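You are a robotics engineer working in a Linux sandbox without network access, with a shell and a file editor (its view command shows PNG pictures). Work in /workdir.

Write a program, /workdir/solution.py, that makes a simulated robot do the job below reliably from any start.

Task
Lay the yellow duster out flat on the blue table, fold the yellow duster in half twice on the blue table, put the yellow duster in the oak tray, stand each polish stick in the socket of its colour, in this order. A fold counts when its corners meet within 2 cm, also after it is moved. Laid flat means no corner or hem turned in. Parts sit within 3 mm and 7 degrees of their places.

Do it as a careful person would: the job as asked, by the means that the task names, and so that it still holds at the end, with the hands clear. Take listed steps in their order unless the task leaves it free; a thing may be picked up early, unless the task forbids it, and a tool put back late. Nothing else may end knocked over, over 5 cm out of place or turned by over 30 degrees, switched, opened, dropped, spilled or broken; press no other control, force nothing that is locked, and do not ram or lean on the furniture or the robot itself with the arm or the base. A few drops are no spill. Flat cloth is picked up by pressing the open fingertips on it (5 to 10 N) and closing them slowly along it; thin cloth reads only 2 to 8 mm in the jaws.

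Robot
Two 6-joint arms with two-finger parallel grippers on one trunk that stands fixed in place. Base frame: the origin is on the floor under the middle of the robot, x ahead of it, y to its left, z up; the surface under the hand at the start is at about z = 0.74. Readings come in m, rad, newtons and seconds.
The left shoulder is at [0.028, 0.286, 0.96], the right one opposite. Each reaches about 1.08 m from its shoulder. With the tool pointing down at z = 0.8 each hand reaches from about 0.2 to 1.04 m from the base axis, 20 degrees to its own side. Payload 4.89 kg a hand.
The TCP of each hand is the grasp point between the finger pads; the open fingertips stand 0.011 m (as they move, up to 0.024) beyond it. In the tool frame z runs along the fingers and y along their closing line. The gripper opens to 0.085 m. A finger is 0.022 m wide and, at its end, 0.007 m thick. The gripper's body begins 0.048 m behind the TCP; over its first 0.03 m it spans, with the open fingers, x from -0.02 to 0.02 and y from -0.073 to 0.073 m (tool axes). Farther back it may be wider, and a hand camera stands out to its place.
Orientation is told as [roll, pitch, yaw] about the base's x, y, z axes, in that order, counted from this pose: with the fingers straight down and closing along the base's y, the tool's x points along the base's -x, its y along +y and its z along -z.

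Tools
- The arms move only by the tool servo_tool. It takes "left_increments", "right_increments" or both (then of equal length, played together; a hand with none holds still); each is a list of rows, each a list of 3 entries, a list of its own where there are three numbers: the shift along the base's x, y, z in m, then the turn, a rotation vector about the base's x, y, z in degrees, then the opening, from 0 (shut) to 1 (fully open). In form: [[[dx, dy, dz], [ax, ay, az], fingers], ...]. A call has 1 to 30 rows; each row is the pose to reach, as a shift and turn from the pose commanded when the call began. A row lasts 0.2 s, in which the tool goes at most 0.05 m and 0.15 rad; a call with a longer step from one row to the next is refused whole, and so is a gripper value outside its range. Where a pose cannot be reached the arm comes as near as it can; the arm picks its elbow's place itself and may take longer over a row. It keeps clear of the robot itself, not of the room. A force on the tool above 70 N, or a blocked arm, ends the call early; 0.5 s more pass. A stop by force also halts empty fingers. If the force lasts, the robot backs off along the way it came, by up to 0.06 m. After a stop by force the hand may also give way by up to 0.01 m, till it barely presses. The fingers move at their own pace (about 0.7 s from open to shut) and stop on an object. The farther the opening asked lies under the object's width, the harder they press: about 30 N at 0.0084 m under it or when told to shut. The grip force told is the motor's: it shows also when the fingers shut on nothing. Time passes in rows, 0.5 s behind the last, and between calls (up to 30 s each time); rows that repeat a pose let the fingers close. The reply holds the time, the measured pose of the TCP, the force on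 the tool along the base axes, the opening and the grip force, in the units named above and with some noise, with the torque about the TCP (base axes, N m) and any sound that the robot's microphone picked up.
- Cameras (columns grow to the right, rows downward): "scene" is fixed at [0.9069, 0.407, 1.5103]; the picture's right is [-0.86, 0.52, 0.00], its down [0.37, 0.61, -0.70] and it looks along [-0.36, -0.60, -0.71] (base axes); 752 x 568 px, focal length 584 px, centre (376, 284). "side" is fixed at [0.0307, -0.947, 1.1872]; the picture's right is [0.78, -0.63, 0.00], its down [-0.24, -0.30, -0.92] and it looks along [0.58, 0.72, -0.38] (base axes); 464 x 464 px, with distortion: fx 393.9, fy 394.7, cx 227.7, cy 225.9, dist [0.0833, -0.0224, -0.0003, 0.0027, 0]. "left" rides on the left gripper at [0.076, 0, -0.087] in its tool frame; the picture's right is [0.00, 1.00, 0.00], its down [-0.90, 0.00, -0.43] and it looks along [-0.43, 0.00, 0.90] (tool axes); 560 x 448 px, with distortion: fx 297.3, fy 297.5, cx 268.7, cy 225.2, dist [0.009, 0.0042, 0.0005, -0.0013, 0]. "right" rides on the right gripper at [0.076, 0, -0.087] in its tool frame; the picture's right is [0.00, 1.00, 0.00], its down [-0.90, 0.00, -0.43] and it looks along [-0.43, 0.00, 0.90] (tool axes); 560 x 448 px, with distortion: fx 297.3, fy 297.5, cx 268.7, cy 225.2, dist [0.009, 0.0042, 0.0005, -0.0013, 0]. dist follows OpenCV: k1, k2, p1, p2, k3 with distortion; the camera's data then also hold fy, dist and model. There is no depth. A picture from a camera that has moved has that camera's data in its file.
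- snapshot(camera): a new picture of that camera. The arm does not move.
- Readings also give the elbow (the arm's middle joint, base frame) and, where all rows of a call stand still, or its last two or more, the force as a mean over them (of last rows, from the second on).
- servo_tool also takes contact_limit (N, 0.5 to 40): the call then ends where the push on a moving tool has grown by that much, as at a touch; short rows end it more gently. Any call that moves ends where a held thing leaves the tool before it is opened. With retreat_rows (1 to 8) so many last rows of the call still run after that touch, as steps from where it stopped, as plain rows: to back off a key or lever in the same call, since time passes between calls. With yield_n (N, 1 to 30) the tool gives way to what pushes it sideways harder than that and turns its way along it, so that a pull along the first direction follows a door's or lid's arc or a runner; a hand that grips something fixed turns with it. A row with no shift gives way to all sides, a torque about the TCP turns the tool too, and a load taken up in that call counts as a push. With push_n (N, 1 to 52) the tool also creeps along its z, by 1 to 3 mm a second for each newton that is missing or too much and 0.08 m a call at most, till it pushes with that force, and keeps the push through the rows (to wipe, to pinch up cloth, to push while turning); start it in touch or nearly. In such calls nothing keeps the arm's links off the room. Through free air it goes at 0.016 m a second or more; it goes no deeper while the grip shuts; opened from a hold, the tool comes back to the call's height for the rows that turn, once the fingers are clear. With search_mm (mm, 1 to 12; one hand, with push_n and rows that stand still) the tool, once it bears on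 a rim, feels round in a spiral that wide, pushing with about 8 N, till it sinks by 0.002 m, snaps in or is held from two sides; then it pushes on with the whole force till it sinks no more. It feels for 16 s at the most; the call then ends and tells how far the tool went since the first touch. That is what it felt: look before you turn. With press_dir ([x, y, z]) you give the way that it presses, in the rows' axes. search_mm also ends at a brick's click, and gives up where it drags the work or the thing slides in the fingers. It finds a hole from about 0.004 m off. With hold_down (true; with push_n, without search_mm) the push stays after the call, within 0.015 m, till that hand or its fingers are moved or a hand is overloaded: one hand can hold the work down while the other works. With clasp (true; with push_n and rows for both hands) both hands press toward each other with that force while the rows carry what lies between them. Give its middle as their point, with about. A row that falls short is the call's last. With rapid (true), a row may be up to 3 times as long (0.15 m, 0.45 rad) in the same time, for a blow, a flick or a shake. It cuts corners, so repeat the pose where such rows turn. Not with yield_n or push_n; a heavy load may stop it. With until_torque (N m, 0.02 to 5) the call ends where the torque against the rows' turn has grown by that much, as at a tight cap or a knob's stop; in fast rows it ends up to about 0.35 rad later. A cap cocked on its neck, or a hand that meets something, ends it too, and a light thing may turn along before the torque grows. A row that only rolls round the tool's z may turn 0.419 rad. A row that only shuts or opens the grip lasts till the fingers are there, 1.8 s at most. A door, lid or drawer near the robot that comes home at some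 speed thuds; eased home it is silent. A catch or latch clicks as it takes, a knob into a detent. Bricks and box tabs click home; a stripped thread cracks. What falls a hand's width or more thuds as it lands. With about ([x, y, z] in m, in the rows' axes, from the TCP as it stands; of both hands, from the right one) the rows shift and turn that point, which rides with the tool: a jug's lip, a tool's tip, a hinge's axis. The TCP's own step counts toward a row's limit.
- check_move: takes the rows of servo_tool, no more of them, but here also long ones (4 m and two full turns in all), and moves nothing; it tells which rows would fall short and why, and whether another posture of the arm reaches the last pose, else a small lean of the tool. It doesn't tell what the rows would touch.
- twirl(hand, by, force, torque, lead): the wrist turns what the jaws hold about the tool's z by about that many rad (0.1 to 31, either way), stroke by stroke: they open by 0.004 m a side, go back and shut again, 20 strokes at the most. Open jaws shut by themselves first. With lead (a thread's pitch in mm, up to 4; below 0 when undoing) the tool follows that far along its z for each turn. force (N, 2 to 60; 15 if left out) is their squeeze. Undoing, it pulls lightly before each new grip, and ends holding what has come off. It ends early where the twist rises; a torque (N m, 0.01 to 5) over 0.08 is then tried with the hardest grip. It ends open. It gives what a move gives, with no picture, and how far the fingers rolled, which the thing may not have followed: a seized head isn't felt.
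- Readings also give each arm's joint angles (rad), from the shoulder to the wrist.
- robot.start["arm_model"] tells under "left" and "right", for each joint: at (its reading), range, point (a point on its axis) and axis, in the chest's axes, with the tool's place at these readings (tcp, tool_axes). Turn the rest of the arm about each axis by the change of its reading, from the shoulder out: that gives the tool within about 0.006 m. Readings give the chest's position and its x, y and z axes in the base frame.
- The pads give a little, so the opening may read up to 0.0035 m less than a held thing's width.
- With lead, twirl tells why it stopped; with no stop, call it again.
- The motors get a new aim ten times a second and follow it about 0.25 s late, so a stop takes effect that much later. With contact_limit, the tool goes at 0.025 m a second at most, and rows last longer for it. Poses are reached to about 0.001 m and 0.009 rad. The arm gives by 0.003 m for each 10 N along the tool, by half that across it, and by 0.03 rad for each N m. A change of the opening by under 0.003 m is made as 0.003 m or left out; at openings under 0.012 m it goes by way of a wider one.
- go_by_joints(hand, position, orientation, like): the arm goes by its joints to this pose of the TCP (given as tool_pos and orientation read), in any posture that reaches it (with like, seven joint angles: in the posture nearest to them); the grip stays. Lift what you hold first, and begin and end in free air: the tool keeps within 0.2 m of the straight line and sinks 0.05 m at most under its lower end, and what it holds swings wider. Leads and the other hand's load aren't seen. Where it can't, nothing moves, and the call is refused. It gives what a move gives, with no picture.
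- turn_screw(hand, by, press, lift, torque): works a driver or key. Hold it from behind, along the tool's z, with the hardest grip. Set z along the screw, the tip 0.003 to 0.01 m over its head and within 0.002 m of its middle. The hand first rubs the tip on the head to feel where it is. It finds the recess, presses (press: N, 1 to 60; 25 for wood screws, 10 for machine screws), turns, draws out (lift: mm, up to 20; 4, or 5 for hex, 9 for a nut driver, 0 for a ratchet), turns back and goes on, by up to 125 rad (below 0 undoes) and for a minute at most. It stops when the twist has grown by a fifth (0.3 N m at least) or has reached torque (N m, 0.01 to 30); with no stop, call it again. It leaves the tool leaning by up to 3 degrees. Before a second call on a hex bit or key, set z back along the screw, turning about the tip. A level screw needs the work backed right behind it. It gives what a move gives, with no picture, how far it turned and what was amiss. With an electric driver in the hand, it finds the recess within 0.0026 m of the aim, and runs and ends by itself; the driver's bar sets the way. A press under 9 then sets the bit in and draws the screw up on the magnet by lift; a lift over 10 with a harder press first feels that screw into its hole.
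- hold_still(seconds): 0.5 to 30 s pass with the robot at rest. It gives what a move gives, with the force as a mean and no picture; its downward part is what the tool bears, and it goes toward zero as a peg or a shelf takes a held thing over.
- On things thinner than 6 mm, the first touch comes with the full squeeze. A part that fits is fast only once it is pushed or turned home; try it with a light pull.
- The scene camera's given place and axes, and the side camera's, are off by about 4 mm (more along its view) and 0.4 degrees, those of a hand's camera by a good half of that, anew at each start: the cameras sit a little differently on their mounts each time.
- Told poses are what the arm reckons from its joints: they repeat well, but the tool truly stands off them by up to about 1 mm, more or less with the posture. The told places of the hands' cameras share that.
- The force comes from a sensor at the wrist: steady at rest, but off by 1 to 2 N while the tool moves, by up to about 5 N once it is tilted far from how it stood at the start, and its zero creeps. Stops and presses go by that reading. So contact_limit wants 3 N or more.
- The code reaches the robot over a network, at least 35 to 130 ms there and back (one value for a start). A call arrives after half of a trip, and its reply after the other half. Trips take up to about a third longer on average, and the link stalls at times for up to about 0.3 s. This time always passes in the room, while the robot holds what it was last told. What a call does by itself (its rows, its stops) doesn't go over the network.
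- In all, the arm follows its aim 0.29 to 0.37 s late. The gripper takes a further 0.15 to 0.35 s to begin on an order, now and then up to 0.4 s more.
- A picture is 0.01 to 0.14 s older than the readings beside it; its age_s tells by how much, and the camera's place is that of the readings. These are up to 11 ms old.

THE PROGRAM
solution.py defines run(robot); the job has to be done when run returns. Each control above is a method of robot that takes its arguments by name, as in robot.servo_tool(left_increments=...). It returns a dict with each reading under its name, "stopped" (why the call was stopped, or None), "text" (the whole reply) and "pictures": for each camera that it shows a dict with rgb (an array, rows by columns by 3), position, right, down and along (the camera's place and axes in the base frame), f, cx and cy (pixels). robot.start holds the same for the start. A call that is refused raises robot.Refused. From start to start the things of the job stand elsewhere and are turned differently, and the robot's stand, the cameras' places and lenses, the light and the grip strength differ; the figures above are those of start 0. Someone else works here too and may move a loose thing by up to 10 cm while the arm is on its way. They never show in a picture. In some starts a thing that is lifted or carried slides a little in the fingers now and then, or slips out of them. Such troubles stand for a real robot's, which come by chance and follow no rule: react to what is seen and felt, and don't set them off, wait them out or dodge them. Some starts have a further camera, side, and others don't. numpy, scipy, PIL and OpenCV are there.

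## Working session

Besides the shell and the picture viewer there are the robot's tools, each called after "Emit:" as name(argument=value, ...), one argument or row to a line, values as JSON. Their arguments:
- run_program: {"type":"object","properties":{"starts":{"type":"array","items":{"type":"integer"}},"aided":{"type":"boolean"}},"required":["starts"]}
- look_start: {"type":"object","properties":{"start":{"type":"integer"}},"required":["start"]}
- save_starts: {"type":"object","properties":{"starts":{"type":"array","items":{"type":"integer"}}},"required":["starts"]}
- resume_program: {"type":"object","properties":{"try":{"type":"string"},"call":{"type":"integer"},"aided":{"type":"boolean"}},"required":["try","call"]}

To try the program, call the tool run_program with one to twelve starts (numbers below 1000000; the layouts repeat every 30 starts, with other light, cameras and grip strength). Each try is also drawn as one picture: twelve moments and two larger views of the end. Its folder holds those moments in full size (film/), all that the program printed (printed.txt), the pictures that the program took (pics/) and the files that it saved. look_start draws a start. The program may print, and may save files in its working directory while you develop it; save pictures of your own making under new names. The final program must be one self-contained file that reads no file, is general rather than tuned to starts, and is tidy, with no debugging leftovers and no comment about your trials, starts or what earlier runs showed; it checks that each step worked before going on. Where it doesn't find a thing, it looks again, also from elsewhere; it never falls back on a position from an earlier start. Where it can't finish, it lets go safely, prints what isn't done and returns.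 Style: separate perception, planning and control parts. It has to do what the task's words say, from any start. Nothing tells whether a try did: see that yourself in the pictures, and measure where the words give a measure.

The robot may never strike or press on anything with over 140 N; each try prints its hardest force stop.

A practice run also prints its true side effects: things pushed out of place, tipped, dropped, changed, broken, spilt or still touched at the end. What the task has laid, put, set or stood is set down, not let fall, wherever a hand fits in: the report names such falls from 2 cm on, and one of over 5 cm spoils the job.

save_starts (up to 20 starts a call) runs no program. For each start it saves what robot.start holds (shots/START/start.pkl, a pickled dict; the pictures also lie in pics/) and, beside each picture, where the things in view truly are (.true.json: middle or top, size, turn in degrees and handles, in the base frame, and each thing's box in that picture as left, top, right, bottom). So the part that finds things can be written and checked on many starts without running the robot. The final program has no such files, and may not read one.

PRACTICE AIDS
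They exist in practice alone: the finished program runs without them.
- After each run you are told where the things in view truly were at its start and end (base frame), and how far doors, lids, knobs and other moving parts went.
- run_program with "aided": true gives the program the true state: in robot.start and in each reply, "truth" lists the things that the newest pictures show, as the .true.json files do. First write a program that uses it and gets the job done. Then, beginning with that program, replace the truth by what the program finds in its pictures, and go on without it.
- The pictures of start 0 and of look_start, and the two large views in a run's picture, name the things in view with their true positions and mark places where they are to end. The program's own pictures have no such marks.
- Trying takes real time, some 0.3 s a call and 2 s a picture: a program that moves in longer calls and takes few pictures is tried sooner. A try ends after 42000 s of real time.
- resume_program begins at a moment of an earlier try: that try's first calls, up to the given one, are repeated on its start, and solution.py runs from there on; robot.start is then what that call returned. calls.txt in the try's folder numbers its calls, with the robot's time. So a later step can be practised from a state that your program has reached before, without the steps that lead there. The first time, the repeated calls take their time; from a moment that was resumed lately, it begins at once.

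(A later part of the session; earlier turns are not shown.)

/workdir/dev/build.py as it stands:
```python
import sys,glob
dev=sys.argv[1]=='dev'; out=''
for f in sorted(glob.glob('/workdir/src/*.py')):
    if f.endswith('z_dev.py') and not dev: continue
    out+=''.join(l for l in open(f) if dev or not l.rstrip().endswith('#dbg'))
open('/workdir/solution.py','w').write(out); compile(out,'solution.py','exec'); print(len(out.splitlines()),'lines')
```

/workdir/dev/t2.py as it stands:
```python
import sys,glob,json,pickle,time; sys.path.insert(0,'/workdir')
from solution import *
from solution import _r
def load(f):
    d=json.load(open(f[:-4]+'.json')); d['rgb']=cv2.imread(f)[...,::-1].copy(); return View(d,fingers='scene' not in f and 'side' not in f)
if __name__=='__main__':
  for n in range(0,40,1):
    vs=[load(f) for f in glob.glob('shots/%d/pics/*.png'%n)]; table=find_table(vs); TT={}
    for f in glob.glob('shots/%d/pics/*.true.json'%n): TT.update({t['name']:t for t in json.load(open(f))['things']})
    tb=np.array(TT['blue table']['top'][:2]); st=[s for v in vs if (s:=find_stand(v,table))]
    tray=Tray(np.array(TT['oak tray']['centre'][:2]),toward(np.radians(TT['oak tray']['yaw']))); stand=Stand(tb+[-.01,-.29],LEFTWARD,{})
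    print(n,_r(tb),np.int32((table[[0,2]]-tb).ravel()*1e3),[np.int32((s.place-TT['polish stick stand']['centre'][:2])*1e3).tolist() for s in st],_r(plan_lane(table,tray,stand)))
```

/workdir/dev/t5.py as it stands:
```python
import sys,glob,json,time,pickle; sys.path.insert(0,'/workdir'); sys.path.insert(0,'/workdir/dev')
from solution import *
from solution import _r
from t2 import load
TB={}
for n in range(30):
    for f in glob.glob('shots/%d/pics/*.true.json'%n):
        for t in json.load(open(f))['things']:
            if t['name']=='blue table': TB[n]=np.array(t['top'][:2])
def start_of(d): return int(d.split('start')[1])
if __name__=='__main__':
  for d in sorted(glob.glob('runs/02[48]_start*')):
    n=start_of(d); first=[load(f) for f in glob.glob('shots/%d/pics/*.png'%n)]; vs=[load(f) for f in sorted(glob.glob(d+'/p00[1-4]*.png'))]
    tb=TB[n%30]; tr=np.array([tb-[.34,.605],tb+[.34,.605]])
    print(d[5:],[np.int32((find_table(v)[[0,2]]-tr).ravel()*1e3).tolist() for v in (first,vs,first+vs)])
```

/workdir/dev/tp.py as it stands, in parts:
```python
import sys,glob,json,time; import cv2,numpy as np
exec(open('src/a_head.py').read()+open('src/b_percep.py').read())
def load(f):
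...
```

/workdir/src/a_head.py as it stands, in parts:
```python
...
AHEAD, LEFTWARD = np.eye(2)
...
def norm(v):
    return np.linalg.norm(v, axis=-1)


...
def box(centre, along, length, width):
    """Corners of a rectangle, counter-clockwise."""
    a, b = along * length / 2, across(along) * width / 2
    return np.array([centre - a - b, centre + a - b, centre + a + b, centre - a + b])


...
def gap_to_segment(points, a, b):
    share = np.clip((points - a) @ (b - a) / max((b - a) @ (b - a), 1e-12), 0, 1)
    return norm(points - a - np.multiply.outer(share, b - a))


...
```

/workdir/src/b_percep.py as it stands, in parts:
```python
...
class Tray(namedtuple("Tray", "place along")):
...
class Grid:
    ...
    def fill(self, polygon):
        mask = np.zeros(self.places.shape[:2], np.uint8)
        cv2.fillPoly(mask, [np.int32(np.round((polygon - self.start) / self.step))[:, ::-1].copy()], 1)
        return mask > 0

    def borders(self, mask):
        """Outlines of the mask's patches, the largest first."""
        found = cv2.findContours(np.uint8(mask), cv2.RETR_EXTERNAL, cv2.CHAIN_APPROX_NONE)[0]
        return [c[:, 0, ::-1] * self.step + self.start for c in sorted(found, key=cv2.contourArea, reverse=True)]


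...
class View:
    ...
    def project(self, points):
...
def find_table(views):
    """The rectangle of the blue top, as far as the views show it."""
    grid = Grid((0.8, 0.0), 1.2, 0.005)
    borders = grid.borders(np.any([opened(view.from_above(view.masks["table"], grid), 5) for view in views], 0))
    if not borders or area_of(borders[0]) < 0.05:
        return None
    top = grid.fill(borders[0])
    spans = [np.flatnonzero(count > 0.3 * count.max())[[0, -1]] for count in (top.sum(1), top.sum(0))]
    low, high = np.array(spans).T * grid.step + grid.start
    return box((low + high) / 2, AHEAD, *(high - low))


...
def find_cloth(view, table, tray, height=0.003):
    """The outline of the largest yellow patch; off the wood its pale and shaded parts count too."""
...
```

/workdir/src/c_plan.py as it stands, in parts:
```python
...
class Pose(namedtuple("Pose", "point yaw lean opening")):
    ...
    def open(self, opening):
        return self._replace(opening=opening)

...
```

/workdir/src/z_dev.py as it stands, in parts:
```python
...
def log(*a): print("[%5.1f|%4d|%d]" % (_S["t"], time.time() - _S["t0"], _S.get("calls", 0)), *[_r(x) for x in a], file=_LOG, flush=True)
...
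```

View /workdir/v/a.jpg

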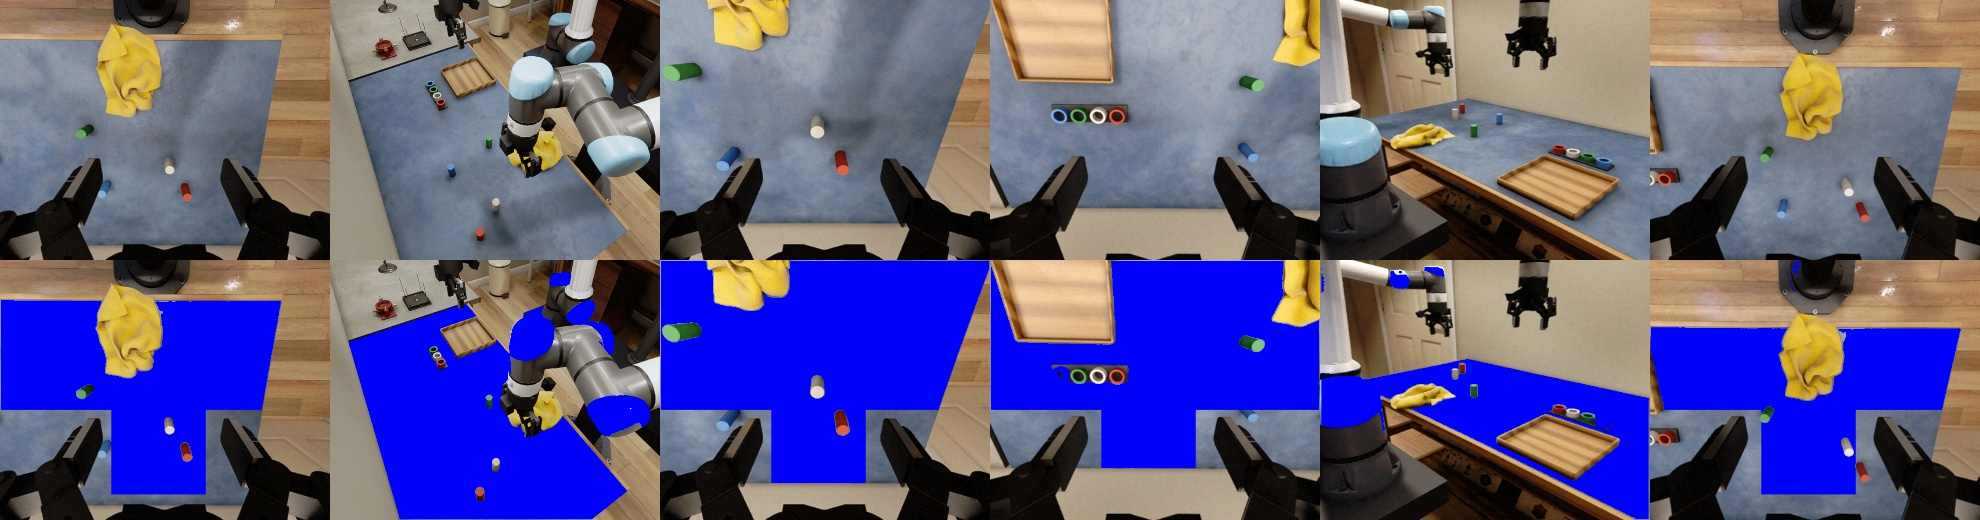

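```bash
cd /workdir && python3 - <<'E'
p='src/b_percep.py'; s=open(p).read()
old=s[s.index("    top = grid.fill(borders[0])"):s.index("    return box((low + high) / 2, AHEAD")]
new='''    top, limits = grid.fill(borders[0]), []
    for lines in (top.T, top):
        lines = lines[lines.sum(1) > 20]
        limits.append((np.percentile(lines.argmax(1), 15), len(top) - 1 - np.percentile(lines[:, ::-1].argmax(1), 15)))
    low, high = np.array(limits).T * grid.step + grid.start
'''
s=s.replace(old,new); open(p,'w').write(s)
E
python3 dev/build.py dev; sed -i "s/first=\[load(f) for f in glob.glob('shots\/%d\/pics\/\*.png'%n)\]/fs=sorted(glob.glob('shots\/%d\/pics\/*.png'%n)); first=[load(f) for f in fs[:3]]/; s/for v in (first,vs,first+vs)/for v in (first,first[:2]+vs)/" dev/t5.py; python3 dev/t5.py | sed 's/, / /g' | tail -11
cat > dev/t6.py <<'E'
import sys,glob; sys.path[:0]=['/workdir','/workdir/dev']
from t5 import *
rows=[]
for d in sorted(glob.glob('runs/02[48]_start*')):
    n=start_of(d); tb=TB[n%30]; table=box(tb+[.01,0],AHEAD,.66,1.21); tray=Tray(tb+[-.19,-.3],AHEAD)
    for c in sorted(glob.glob(d+'/c*.jpg')):
        f=glob.glob(d+'/p'+c[-7:-4]+'*.png')[0]; v=load(f); o=find_cloth(v,table,tray)
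        T=[t for t in json.load(open(f[:-4]+'.json'))['truth'] if t['name']=='yellow duster'][0]; C=np.array(T['own_corners'])
        g=o.grid; px=np.float32(v.project(np.dstack([g.places,np.full(g.places.shape[:2],.743)]))); im=cv2.remap(cv2.imread(f),px[...,0],px[...,1],cv2.INTER_LINEAR)
        L=np.log(np.float32(im[...,1:]).sum(-1)+8); m=np.float32(o.depths>.004)
        B=lambda s:cv2.GaussianBlur(L*m,(0,0),s)/np.maximum(cv2.GaussianBlur(m,(0,0),s),1e-3)
        R=abs(B(1.5)-B(6))
        for t in o.tips:
            near=(norm(g.places-t.place)<.06)&(m>0); near2=(norm(g.places-t.place)<.035)&(m>0)
            st=[]
            for sgn in (1,-1):
                k=8
                while k<150:
                    P=o.points[(t.index+sgn*np.arange(3,k+1))%len(o.points)]
                    if gap_to_segment(P,P[0],P[-1]).max()>.004: break
                    k+=2
                st.append(k*.002)
            i=np.argmin(norm(C[:,:2]-t.place))
            rows.append(dict(c=c,ang=t.angle,bl=t.bluntness,r=R[near].mean(),r2=R[near2].mean() if near2.any() else .1,smin=min(st),smax=max(st),d=norm(C[i,:2]-t.place),z=C[i,2]-.74,merit=t.merit,cover=o.cover))
pickle.dump(rows,open('v/tips.pkl','wb'))
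E
python3 dev/t6.py; python3 - <<'E'
import pickle,numpy as np
from scipy.optimize import minimize
R=pickle.load(open('/workdir/v/tips.pkl','rb')); G=lambda k:np.array([r[k] for r in R])
y=G('d')<.012; print(len(y),y.sum())
for k in ('ang','bl','r','r2','smin','smax'): print(k,np.round(np.percentile(G(k)[y],[5,25,50,75,95]),3),np.round(np.percentile(G(k)[~y],[5,25,50,75,95]),3))
F=dict(a=np.abs(G('ang')-np.pi/2),bl=np.minimum(G('bl'),.01)*1e3,r=np.log(G('r')),r2=np.log(G('r2')),smin=np.log(G('smin')),smax=np.log(G('smax')))
for ks in (['a','bl'],['a','bl','r'],['a','bl','smin'],['a','smin','r'],['a','bl','smin','r'],list(F)):
    X=np.c_[np.ones(len(y)),np.array([F[k] for k in ks]).T]; f=lambda w:np.mean(np.logaddexp(0,-(2*y-1)*(X@w)))
    o=minimize(f,np.zeros(X.shape[1])); p=1/(1+np.exp(-X@o.x)); print(ks,np.round(o.x,2),round(o.fun,3),'prec>.8: %.2f n=%d'%(y[p>.8].mean(),(p>.8).sum()))
E
```

```text
1577 lines
024_start6 [[7 45 12 20] [7 154 7 5]]
028_start0 [[17 -15 12 0] [17 99 7 5]]
028_start1 [[2 5 7 5] [12 -5 7 5]]
028_start10 [[7 185 7 5] [7 -9 7 5]]
028_start11 [[-2 -5 7 30] [12 -10 7 5]]
028_start3 [[7 31 2 5] [12 -5 7 5]]
028_start4 [[7 -10 2 10] [12 104 7 10]]
028_start6 [[7 45 12 20] [7 160 7 5]]
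028_start7 [[7 -29 7 5] [7 55 7 5]]
028_start8 [[17 89 32 30] [32 99 7 5]]
028_start9 [[7 15 12 4] [7 -9 7 4]]
1181 420
ang [1.199 1.545 1.622 1.73  2.753] [1.512 1.802 2.129 2.427 2.925]
bl [0.001 0.001 0.002 0.003 0.006] [0.    0.001 0.002 0.003 0.005]
r [0.002 0.003 0.006 0.017 0.033] [0.006 0.012 0.019 0.029 0.044]
r2 [0.002 0.003 0.006 0.014 0.035] [0.005 0.012 0.02  0.028 0.051]
smin [0.028 0.04  0.064 0.177 0.224] [0.024 0.032 0.044 0.06  0.104]
smax [0.04  0.068 0.122 0.228 0.268] [0.04  0.06  0.084 0.12  0.24 ]
['a', 'bl'] [ 0.57 -2.89 -0.01] 0.549 prec>.8: nan n=0
['a', 'bl', 'r'] [-5.15 -1.9   0.1  -1.16] 0.478 prec>.8: 0.96 n=166
['a', 'bl', 'smin'] [ 2.23 -2.18  0.02  0.71] 0.535 prec>.8: nan n=0
['a', 'smin', 'r'] [-8.55 -2.54 -0.81 -1.51] 0.472 prec>.8: 0.97 n=126
['a', 'bl', 'smin', 'r'] [-9.17 -2.4   0.12 -0.83 -1.57] 0.469 prec>.8: 0.97 n=130
['a', 'bl', 'r', 'r2', 'smin', 'smax'] [-12.18  -2.04   0.1   -0.97  -1.02  -0.03  -1.4 ] 0.44 prec>.8: 0.94 n=153<stdin>:9: RuntimeWarning: Mean of empty slice.
numpy/_core/_methods.py:144: RuntimeWarning: invalid value encountered in scalar divide
  ret = ret.dtype.type(ret / rcount)
```

```bash
cd /workdir && wc -l src/*.py dev/*.py && cat src/a_head.py
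```

```text
   112 src/a_head.py
   365 src/b_percep.py
   408 src/c_plan.py
   167 src/d_control.py
   468 src/e_job.py
    57 src/z_dev.py
     6 dev/build.py
    26 dev/colstat.py
    20 dev/e1.py
    23 dev/e10.py
    15 dev/e11.py
     6 dev/e12.py
    12 dev/e13.py
    14 dev/e14.py
    20 dev/e2.py
    22 dev/e3.py
    24 dev/e4.py
    17 dev/e5.py
    29 dev/e6.py
    16 dev/e7.py
    21 dev/e8.py
    13 dev/e9.py
     5 dev/entry.py
     5 dev/entry_cloth.py
   284 dev/lib0.py
    13 dev/lst.py
     7 dev/masks.py
    17 dev/mont.py
    14 dev/seq.py
    12 dev/t2.py
     8 dev/t3.py
    12 dev/t4.py
    15 dev/t5.py
    25 dev/t6.py
    29 dev/tp.py
    56 dev/x0.py
  2363 total
"""Lay out and fold a duster, put it in its tray, and stand four polish sticks in their sockets.

Perception turns pictures into places and outlines on the table, planning chooses holds and paths,
control moves the arms, and Job takes the steps in their order and checks each one.
All lengths are in metres, all places in the base frame.
"""
from collections import namedtuple
from itertools import chain, permutations, product

import cv2
import numpy as np
from scipy.optimize import minimize
from scipy.spatial.transform import Rotation

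# The things of the job
TABLE_Z = 0.74
CLOTH_SIDE = 0.295
TRAY_SIDE, TRAY_HEIGHT, TRAY_FLOOR = 0.22, 0.028, 0.005
STICK_RADIUS, STICK_LENGTH = 0.013, 0.06
SOCKET_RADIUS, SOCKET_PITCH, SOCKET_FLOOR, SOCKET_TOP = 0.0195, 0.048, 0.008, 0.028
COLOURS = ("red", "white", "green", "blue")

# The robot
HANDS = ("left", "right")
SIDE = {"left": 1, "right": -1}
SHOULDER = {"left": np.array([0.06, 0.42, 0.96]), "right": np.array([0.06, -0.42, 0.96])}
UPPER_ARM, FOREARM, WRIST_OFFSET, WRIST_LINK, TOOL_LENGTH, WRIST_RANGE = 0.425, 0.392, 0.134, 0.1, 0.242, 2.9
FULL_OPENING, FINGER_THICKNESS, SHUT_TIPS = 0.085, 0.007, 0.024
CAMERA_PLACE = np.array([0.076, 0.0, -0.087])
CLEAR_SIGHT = np.array([-0.174, 0.0, 0.985])        # middle of what a hand camera sees past the fingers
TOOL_DOWN = np.diag([-1.0, 1.0, -1.0])
UP = np.array([0.0, 0.0, 1.0])
AHEAD, LEFTWARD = np.eye(2)


class Trouble(Exception):
    """A step cannot be finished."""


# ---------------------------------------------------------------------------------------------
# Geometry
# ---------------------------------------------------------------------------------------------

def norm(v):
    return np.linalg.norm(v, axis=-1)


def unit(v):
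    return np.asarray(v, float) / np.maximum(norm(v), 1e-9)[..., None]


def across(v):
    """The plane vector v turned left by a right angle."""
    return np.array([-v[1], v[0]])


def heading(v):
    return np.arctan2(v[1], v[0])


def toward(angle):
    return np.array([np.cos(angle), np.sin(angle)])


def wrap(angle, period=2 * np.pi):
    return (angle + period / 2) % period - period / 2


def flat(v):
    return np.array([v[0], v[1], 0.0])


def above(place, height):
    """The point that lies this high over a place on the table."""
    return np.array([place[0], place[1], TABLE_Z + height])


def turn(axis, angle):
    return Rotation.from_rotvec(unit(axis) * angle).as_matrix()


def box(centre, along, length, width):
    """Corners of a rectangle, counter-clockwise."""
    a, b = along * length / 2, across(along) * width / 2
    return np.array([centre - a - b, centre + a - b, centre + a + b, centre - a + b])


def depth_in(polygon, place):
    """Distance of a place from the polygon's border: positive inside, negative outside."""
    return cv2.pointPolygonTest(np.float32(polygon * 1e3), (float(place[0] * 1e3), float(place[1] * 1e3)), True) / 1e3


def area_of(polygon):
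    return cv2.contourArea(np.float32(polygon))


def gap_to_segment(points, a, b):
    share = np.clip((points - a) @ (b - a) / max((b - a) @ (b - a), 1e-12), 0, 1)
    return norm(points - a - np.multiply.outer(share, b - a))


def fit_line(points):
    """A point on the best line through the points, and its direction from the first to the last."""
    middle = points.mean(0)
    direction = np.linalg.svd(points - middle, full_matrices=False)[2][0]
    return middle, direction if direction @ (points[-1] - points[0]) >= 0 else -direction


def crossing(line, other):
    (p, u), (q, v) = line, other
    return p + u * np.linalg.lstsq(np.c_[u, -v], q - p, rcond=None)[0][0]
```

```bash
cd /workdir && cat src/b_percep.py
```

```text
# ---------------------------------------------------------------------------------------------
# Perception
# ---------------------------------------------------------------------------------------------

Stick = namedtuple("Stick", "place axis fit")                   # axis is None while it stands upright
Socket = namedtuple("Socket", "place fit")
Tip = namedtuple("Tip", "index place angle sides bluntness merit")


class Tray(namedtuple("Tray", "place along")):
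    def border(self, margin=0.0):
        return box(self.place, self.along, TRAY_SIDE + 2 * margin, TRAY_SIDE + 2 * margin)


class Stand(namedtuple("Stand", "place along sockets")):
    def border(self, margin=0.0):
        return box(self.place, self.along, 4 * SOCKET_PITCH + 2 * margin, SOCKET_PITCH + 2 * margin)


class Grid:
    """A square raster on the table; rows run along x and columns along y."""

    def __init__(self, centre, half, step):
        self.start, self.step = np.asarray(centre, float) - half, step
        ticks = np.arange(round(2 * half / step)) * step
        self.places = np.stack(np.meshgrid(ticks, ticks, indexing="ij"), -1) + self.start

    def fill(self, polygon):
        mask = np.zeros(self.places.shape[:2], np.uint8)
        cv2.fillPoly(mask, [np.int32(np.round((polygon - self.start) / self.step))[:, ::-1].copy()], 1)
        return mask > 0

    def borders(self, mask):
        """Outlines of the mask's patches, the largest first."""
        found = cv2.findContours(np.uint8(mask), cv2.RETR_EXTERNAL, cv2.CHAIN_APPROX_NONE)[0]
        return [c[:, 0, ::-1] * self.step + self.start for c in sorted(found, key=cv2.contourArea, reverse=True)]


def disc(radius):
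    return cv2.getStructuringElement(cv2.MORPH_ELLIPSE, (2 * radius + 1, 2 * radius + 1))


def opened(mask, radius):
    return cv2.morphologyEx(np.uint8(mask), cv2.MORPH_OPEN, disc(radius)) > 0


def closed(mask, radius):
    return cv2.morphologyEx(np.uint8(mask), cv2.MORPH_CLOSE, disc(radius)) > 0


def grown(mask, radius):
    return cv2.dilate(np.uint8(mask), disc(radius)) > 0


class View:
    """One picture, its camera model and its colour masks.

    offset corrects the camera's told place along the picture's right and down;
    fingers says that it is a hand camera, whose lower corners show the gripper.
    """

    def __init__(self, picture, offset=(0.0, 0.0), fingers=False):
        u, _, vt = np.linalg.svd(np.array([picture["right"], picture["down"], picture["along"]], float))
        self.axes = u @ vt
        self.origin = np.array(picture["position"], float) + np.array(offset) @ self.axes[:2]
        f, cx, cy = picture["f"], picture["cx"], picture["cy"]
        self.matrix = np.array([[f, 0, cx], [0, picture.get("fy", f), cy], [0, 0, 1]], float)
        self.distortion = np.array(picture.get("dist", np.zeros(5)), float)
        rows, columns = np.indices(picture["rgb"].shape[:2])
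        gripper = ((rows > cy + 0.11 * f) & (abs(columns - cx) > 0.27 * f)) | (rows > cy + 0.6 * f)
        self.clear = np.pad(~(gripper & fingers)[2:-2, 2:-2], 2)
        masks = self.sort_colours(cv2.GaussianBlur(np.float32(picture["rgb"]), (0, 0), 0.8) + 4)
        self.masks = {colour: mask & self.clear for colour, mask in masks.items()}

    @staticmethod
    def sort_colours(rgb):
        """Masks by colour; pale ones are judged against the table's own blue, which carries the colour cast."""
        r, g, b = np.moveaxis(rgb, -1, 0)
        table = (b > 1.06 * r) & (b > g) & (b > 45)
        usual = np.median(rgb[table], 0) if table.sum() > 500 else np.array([115.0, 128.0, 147.0])
        warmth = np.log(r / b * usual[2] / usual[0])
        blueness = np.where(table, b + g - 2 * r, usual[2] + usual[1] - 2 * usual[0])
        small = cv2.resize(np.uint8(np.clip(blueness, 0, 255)), None, fx=0.25, fy=0.25, interpolation=cv2.INTER_AREA)
        nearby = cv2.resize(cv2.medianBlur(small, 41), r.shape[::-1])
        red = (r > 1.45 * g) & (g - b < 0.3 * (r - b)) & (r > 45)
        green = (g > 1.12 * r) & (g > 1.15 * b) & (g > 25)
        warm = (warmth > 0.56) & (r > 40) & ~red & ~green
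        return {"table": table, "red": red, "green": green, "warm": warm,
                "blue": table & (blueness - nearby > 32) & (g > 1.18 * r),
                "white": (warmth > 0.17) & ~warm & (r > 0.95 * b) & (r < 1.2 * g) & (g > 0.68 * usual[1]) & ~green,
                "yellow": warm & (g > 0.72 * r) & (g - b > 0.72 * (r - b)) & (b < 0.62 * g)}

    def project(self, points):
        c = (np.asarray(points, float) - self.origin) @ self.axes.T
        x, y = (c[..., i] / np.maximum(c[..., 2], 1e-3) for i in (0, 1))
        k1, k2, p1, p2, k3 = self.distortion
        rr = np.minimum(x * x + y * y, 2.5)
        gain = 1 + rr * (k1 + rr * (k2 + rr * k3))
        bent = np.stack([x * gain + 2 * p1 * x * y + p2 * (rr + 2 * x * x),
                         y * gain + 2 * p2 * x * y + p1 * (rr + 2 * y * y)], -1)
        return bent * np.diag(self.matrix)[:2] + self.matrix[:2, 2]

    def place_of(self, pixel, height):
        """Where the pixel's ray is this high over the table."""
        x, y = cv2.undistortPoints(np.float64(pixel).reshape(1, 1, 2), self.matrix, self.distortion).ravel()
        ray = np.array([x, y, 1]) @ self.axes
        return (self.origin + ray * (TABLE_Z + height - self.origin[2]) / min(ray[2], -1e-3))[:2]

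    def slant(self, place):
        """How far the line of sight to a place runs sideways for each metre that it falls."""
        return (place - self.origin[:2]) / (self.origin[2] - TABLE_Z)

    def from_above(self, mask, grid, height=0.0):
        """The mask laid onto the grid, for things at this height."""
        points = np.dstack([grid.places, np.full(grid.places.shape[:2], TABLE_Z + height)])
        pixels = np.float32(np.clip(self.project(points), -10, 5000))
        return cv2.remap(np.float32(mask), pixels[..., 0], pixels[..., 1], cv2.INTER_LINEAR) > 0.5


def camera_offset(views, places):
    """The error of a hand camera's place, from where two of its views put the same thing."""
    shifts = [view.axes[:2, :2] + np.outer(view.axes[:2, 2], view.slant(place)) for view, place in zip(views, places)]
    return np.linalg.solve((shifts[0] - shifts[1]).T, places[1] - places[0])


# Table, tray, stand and sticks

def find_table(views):
    """The rectangle of the blue top, as far as the views show it."""
    grid = Grid((0.8, 0.0), 1.2, 0.005)
    borders = grid.borders(np.any([opened(view.from_above(view.masks["table"], grid), 5) for view in views], 0))
    if not borders or area_of(borders[0]) < 0.05:
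        return None
    top, limits = grid.fill(borders[0]), []
    for lines in (top.T, top):
        lines = lines[lines.sum(1) > 20]
        limits.append((np.percentile(lines.argmax(1), 15), len(top) - 1 - np.percentile(lines[:, ::-1].argmax(1), 15)))
    low, high = np.array(limits).T * grid.step + grid.start
    return box((low + high) / 2, AHEAD, *(high - low))


def find_tray(view, table):
    """The wooden square on the table, or None if the view does not show all of it."""
    grid = Grid(table.mean(0), 0.7, 0.002)
    wood = view.from_above(view.masks["warm"], grid, TRAY_HEIGHT) & grid.fill(table)
    yellow = view.from_above(view.masks["yellow"], grid, TRAY_HEIGHT)
    for border in grid.borders(opened(closed(wood, 2), 12)):
        centre, size, angle = cv2.minAreaRect(np.float32(border))
        square = max(abs(np.array(size) - TRAY_SIDE)) < 0.018 and area_of(border) > 0.88 * size[0] * size[1]
        if square and yellow[grid.fill(border)].mean() < 0.7:
            return Tray(np.array(centre, float), toward(wrap(np.radians(angle), np.pi / 2)))
    return None


RIM = np.array([toward(angle) for angle in np.arange(20) * np.pi / 10])


def upright_cylinder(place, radius, low, high):
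    return np.array([above(place + radius * spoke, height) for height in (low, high) for spoke in RIM])


def standing_stick(place, floor=0.0):
    return upright_cylinder(place, STICK_RADIUS, floor, floor + STICK_LENGTH)


def socket_ring(place):
    return upright_cylinder(place, SOCKET_RADIUS, SOCKET_FLOOR, SOCKET_TOP)


def lying_stick(pose):
    """pose holds the place of its middle and the heading of its axis, as an arc at its end."""
    axis = toward(pose[2] / STICK_LENGTH)
    return np.array([above(pose[:2] + axis * end + across(axis) * STICK_RADIUS * x, STICK_RADIUS * (1 + y))
                     for end in (-STICK_LENGTH / 2, STICK_LENGTH / 2) for x, y in RIM])


def overlap(view, patch, points):
    """Shared over joint area of a convex patch of pixels and the outline of a convex body."""
    body = cv2.convexHull(np.float32(view.project(points)))
    shared = cv2.intersectConvexConvex(patch, body)[0]
    return shared / (cv2.contourArea(patch) + cv2.contourArea(body) - shared)


def fit_body(view, patch, shape, guess):
    """The parameters with which a shape covers the patch best, and how well it does."""
    simplex = np.vstack([guess, guess + 0.004 * np.eye(len(guess))])
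    best = minimize(lambda p: -overlap(view, patch, shape(p)), guess, method="Nelder-Mead",
                    options={"initial_simplex": simplex, "xatol": 2e-4, "fatol": 2e-3, "maxfev": 80})
    return best.x, -best.fun


def colour_patches(view, colour, table):
    """Convex patches of a colour that are wholly in view, over the table, and of a stick's or socket's size."""
    cut_off = grown(~view.clear, 1)
    for border in cv2.findContours(np.uint8(opened(view.masks[colour], 1 + (colour == "white"))),
                                   cv2.RETR_EXTERNAL, cv2.CHAIN_APPROX_NONE)[0]:
        patch = cv2.convexHull(np.float32(border))
        moments = cv2.moments(patch)
        if moments["m00"] < 40 or cut_off[border[:, 0, 1], border[:, 0, 0]].any():
            continue
        middle = np.array([moments["m10"], moments["m01"]]) / moments["m00"]
        place = view.place_of(middle, 0.03)
        size = moments["m00"] * (norm(above(place, 0.03) - view.origin) / view.matrix[0, 0]) ** 2
        if depth_in(table, place) > -0.01 and 3e-4 < size < 5e-3:
            yield patch, middle


def socket_candidates(view, colour, table):
    fits = [Socket(*fit_body(view, patch, socket_ring, view.place_of(middle, 0.018)))
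            for patch, middle in colour_patches(view, colour, table)]
    return [socket for socket in fits if socket.fit > 0.65]


def find_socket(view, colour, table):
    """The empty socket of this colour, or None."""
    good = [socket for socket in socket_candidates(view, colour, table) if socket.fit > 0.8]
    return max(good, key=lambda socket: socket.fit, default=None)


def find_stand(view, table):
    """The row of four empty sockets; a single unclear one is told from the other three if it lies between them."""
    slots = (np.arange(4) - 1.5) * SOCKET_PITCH
    found = {colour: socket_candidates(view, colour, table) for colour in COLOURS}
    best, best_score = None, 2.0
    for first, last in permutations(COLOURS, 2):
        for a, b in product(found[first], found[last]):
            if abs(norm(b.place - a.place) - 3 * SOCKET_PITCH) > 0.01:
                continue
            for inner in permutations(set(COLOURS) - {first, last}):
                order, along = (first, *inner, last), unit(b.place - a.place)
                expected = (a.place + b.place) / 2 + np.outer(slots, along)
                seen = [(slot, socket) for slot, colour, place in zip(slots, order, expected)
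                        for socket in found[colour] if norm(socket.place - place) < 0.008]
                score = sum(socket.fit for _, socket in seen)
                if score > best_score:
                    middle = np.average([socket.place - slot * along for slot, socket in seen], 0,
                                        [socket.fit ** 8 for _, socket in seen])
                    best, best_score = Stand(middle, along, dict(zip(order, middle + np.outer(slots, along)))), score
    return best


def find_stick(view, colour, table, stand):
    """The stick of this colour, upright or lying, anywhere but on the stand; None if it is not seen well.

    From a slant the two ways of lying look much alike, and upright is preferred the more.
    """
    found = []
    for patch, middle in colour_patches(view, colour, table):
        if depth_in(stand.border(0.003), view.place_of(middle, 0.02)) > 0:
            continue
        place, fit = fit_body(view, patch, standing_stick, view.place_of(middle, STICK_LENGTH / 2))
        level = np.array([view.place_of(pixel, STICK_RADIUS) for pixel in patch[:, 0]])
        guess = np.r_[view.place_of(middle, STICK_RADIUS), heading(fit_line(level)[1]) * STICK_LENGTH]
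        pose, lying_fit = fit_body(view, patch, lying_stick, guess)
        if lying_fit > fit + 0.05 + 0.15 * norm(view.slant(place)):
            found.append(Stick(pose[:2], toward(pose[2] / STICK_LENGTH), lying_fit))
        else:
            found.append(Stick(place, None, fit))
    return max((stick for stick in found if stick.fit > 0.6), key=lambda stick: stick.fit, default=None)


def stick_stands_in(view, colour, socket):
    """Whether the view shows the top of an upright stick right over the socket."""
    top = SOCKET_FLOOR + STICK_LENGTH
    grid = Grid(socket, 0.03, 0.001)
    face = grid.fill(socket + 0.8 * STICK_RADIUS * RIM)
    return view.from_above(view.masks[colour], grid, top)[face].mean() > 0.85


# The duster

class Outline:
    """The duster's outline on the table, counter-clockwise in even steps."""

    STEP = 0.002

    def __init__(self, border, whole):
        if cv2.contourArea(np.float32(border), True) < 0:
            border = border[::-1]
        border = sum(np.roll(border, k, 0) for k in range(-2, 3)) / 5
        ring = np.vstack([border, border[:1]])
        run = np.r_[0, np.cumsum(norm(np.diff(ring, axis=0)))]
        self.points = np.stack([np.interp(np.arange(0, run[-1], self.STEP), run, ring[:, i]) for i in (0, 1)], 1)
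        self.whole = whole
        self.area = area_of(self.points)
        self.cover = self.area / CLOTH_SIDE ** 2
        centre, size, angle = cv2.minAreaRect(np.float32(self.points))
        self.place = np.array(centre, float)
        self.length, self.width = max(size), min(size)
        self.along = toward(np.radians(angle) + (size[0] < size[1]) * np.pi / 2)
        self.tips = self.find_tips()
        self.grid = Grid(self.place, 0.36, 0.001)
        self.depths = cv2.distanceTransform(np.uint8(self.grid.fill(self.points)), cv2.DIST_L2, 5) * self.grid.step

    def depth(self, places):
        """How far these places lie inside the outline."""
        cells = np.clip(np.int32(np.round((places - self.grid.start) / self.grid.step)), 0, len(self.depths) - 1)
        return self.depths[cells[..., 0], cells[..., 1]]

    def stretch(self, first, last):
        """The points from one index on to another."""
        return self.points[(first + np.arange((last - first) % len(self.points) + 1)) % len(self.points)]

    def tip_at(self, index):
        """The bend of the outline at an index; merit tells how much it looks like one of the duster's own corners."""
        ahead = fit_line(self.stretch(index + 3, index + 14))
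        behind = fit_line(self.stretch(index - 14, index - 3)[::-1])
        angle = (heading(behind[1]) - heading(ahead[1])) % (2 * np.pi)
        bluntness = norm(self.points - crossing(ahead, behind)).min()
        merit = np.exp(-((angle - np.pi / 2) / 0.42) ** 2 - (bluntness / 0.005) ** 2)
        return Tip(index, self.points[index], angle, (ahead[1], behind[1]), bluntness, merit)

    def find_tips(self):
        onward, before = np.roll(self.points, -7, 0) - self.points, self.points - np.roll(self.points, 7, 0)
        bend = wrap(heading(onward.T) - heading(before.T))
        peak = np.all([bend >= np.roll(bend, k) for k in range(-9, 10)], 0)
        return [self.tip_at(index) for index in np.flatnonzero(peak & (bend > 0.45))]

    def bow(self, a, b):
        """How far the outline between two tips leaves the straight line."""
        return gap_to_segment(self.stretch(a.index, b.index), a.place, b.place).max()

    def corners(self):
        """The bends that stand out farthest toward the corners of the bounding rectangle, counter-clockwise."""
        diagonals = [toward(heading(self.along) + np.pi / 4 + k * np.pi / 2) for k in range(4)]
        return [self.tip_at(int(np.argmax(self.points @ diagonal))) for diagonal in diagonals]

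    def edge_point(self, place, outward):
        """Where the line from a place inside the outline leaves it."""
        offsets = self.points - place
        return place + outward * (offsets[abs(offsets @ across(outward)) < 0.012] @ outward).max()


def find_cloth(view, table, tray, height=0.003):
    """The outline of the largest yellow patch; off the wood its pale and shaded parts count too."""
    coarse = Grid(table.mean(0), 0.75, 0.005)
    patches = coarse.borders(opened(view.from_above(view.masks["yellow"], coarse, height), 1))
    patches = [p for p in patches if area_of(p) > 0.003 and depth_in(table, p.mean(0)) > -0.05]
    if not patches:
        return None
    grid = Grid(patches[0].mean(0), 0.33, 0.001)
    yellow = closed(opened(view.from_above(view.masks["yellow"], grid, height), 2), 4)
    off_wood = grid.fill(table - 0.008 * np.sign(table - table.mean(0))) & ~grid.fill(tray.border(0.02))
    cloth = opened(yellow | (view.from_above(view.masks["warm"], grid, height) & off_wood), 1)
    border = max(grid.borders(cloth), key=lambda b: (grid.fill(b) & yellow).sum())
    hidden = ~view.from_above(view.clear, grid, height)
    return Outline(border, not (grown(grid.fill(border), 4) & hidden).any())


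def lies_flat(outline):
    """Whether the outline is the full square with four crisp corners."""
    corners = outline.corners()
    places = np.array([corner.place for corner in corners])
    sides, diagonals = norm(places - np.roll(places, 1, 0)), norm(places[:2] - places[2:])
    return (outline.cover > 0.92 and sides.min() > CLOTH_SIDE - 0.018 and abs(diagonals[0] - diagonals[1]) < 0.02
            and all(c.bluntness < 0.005 and abs(c.angle - np.pi / 2) < 0.35 for c in corners))


def is_folded(outline, times):
    """Whether the outline is that of the duster folded in half so many times, its layers edge on edge."""
    length, width = CLOTH_SIDE / times, CLOTH_SIDE / 2
    return (-0.02 < outline.length - length < 0.015 and -0.02 < outline.width - width < 0.012
            and outline.area > 0.9 * outline.length * outline.width)
```

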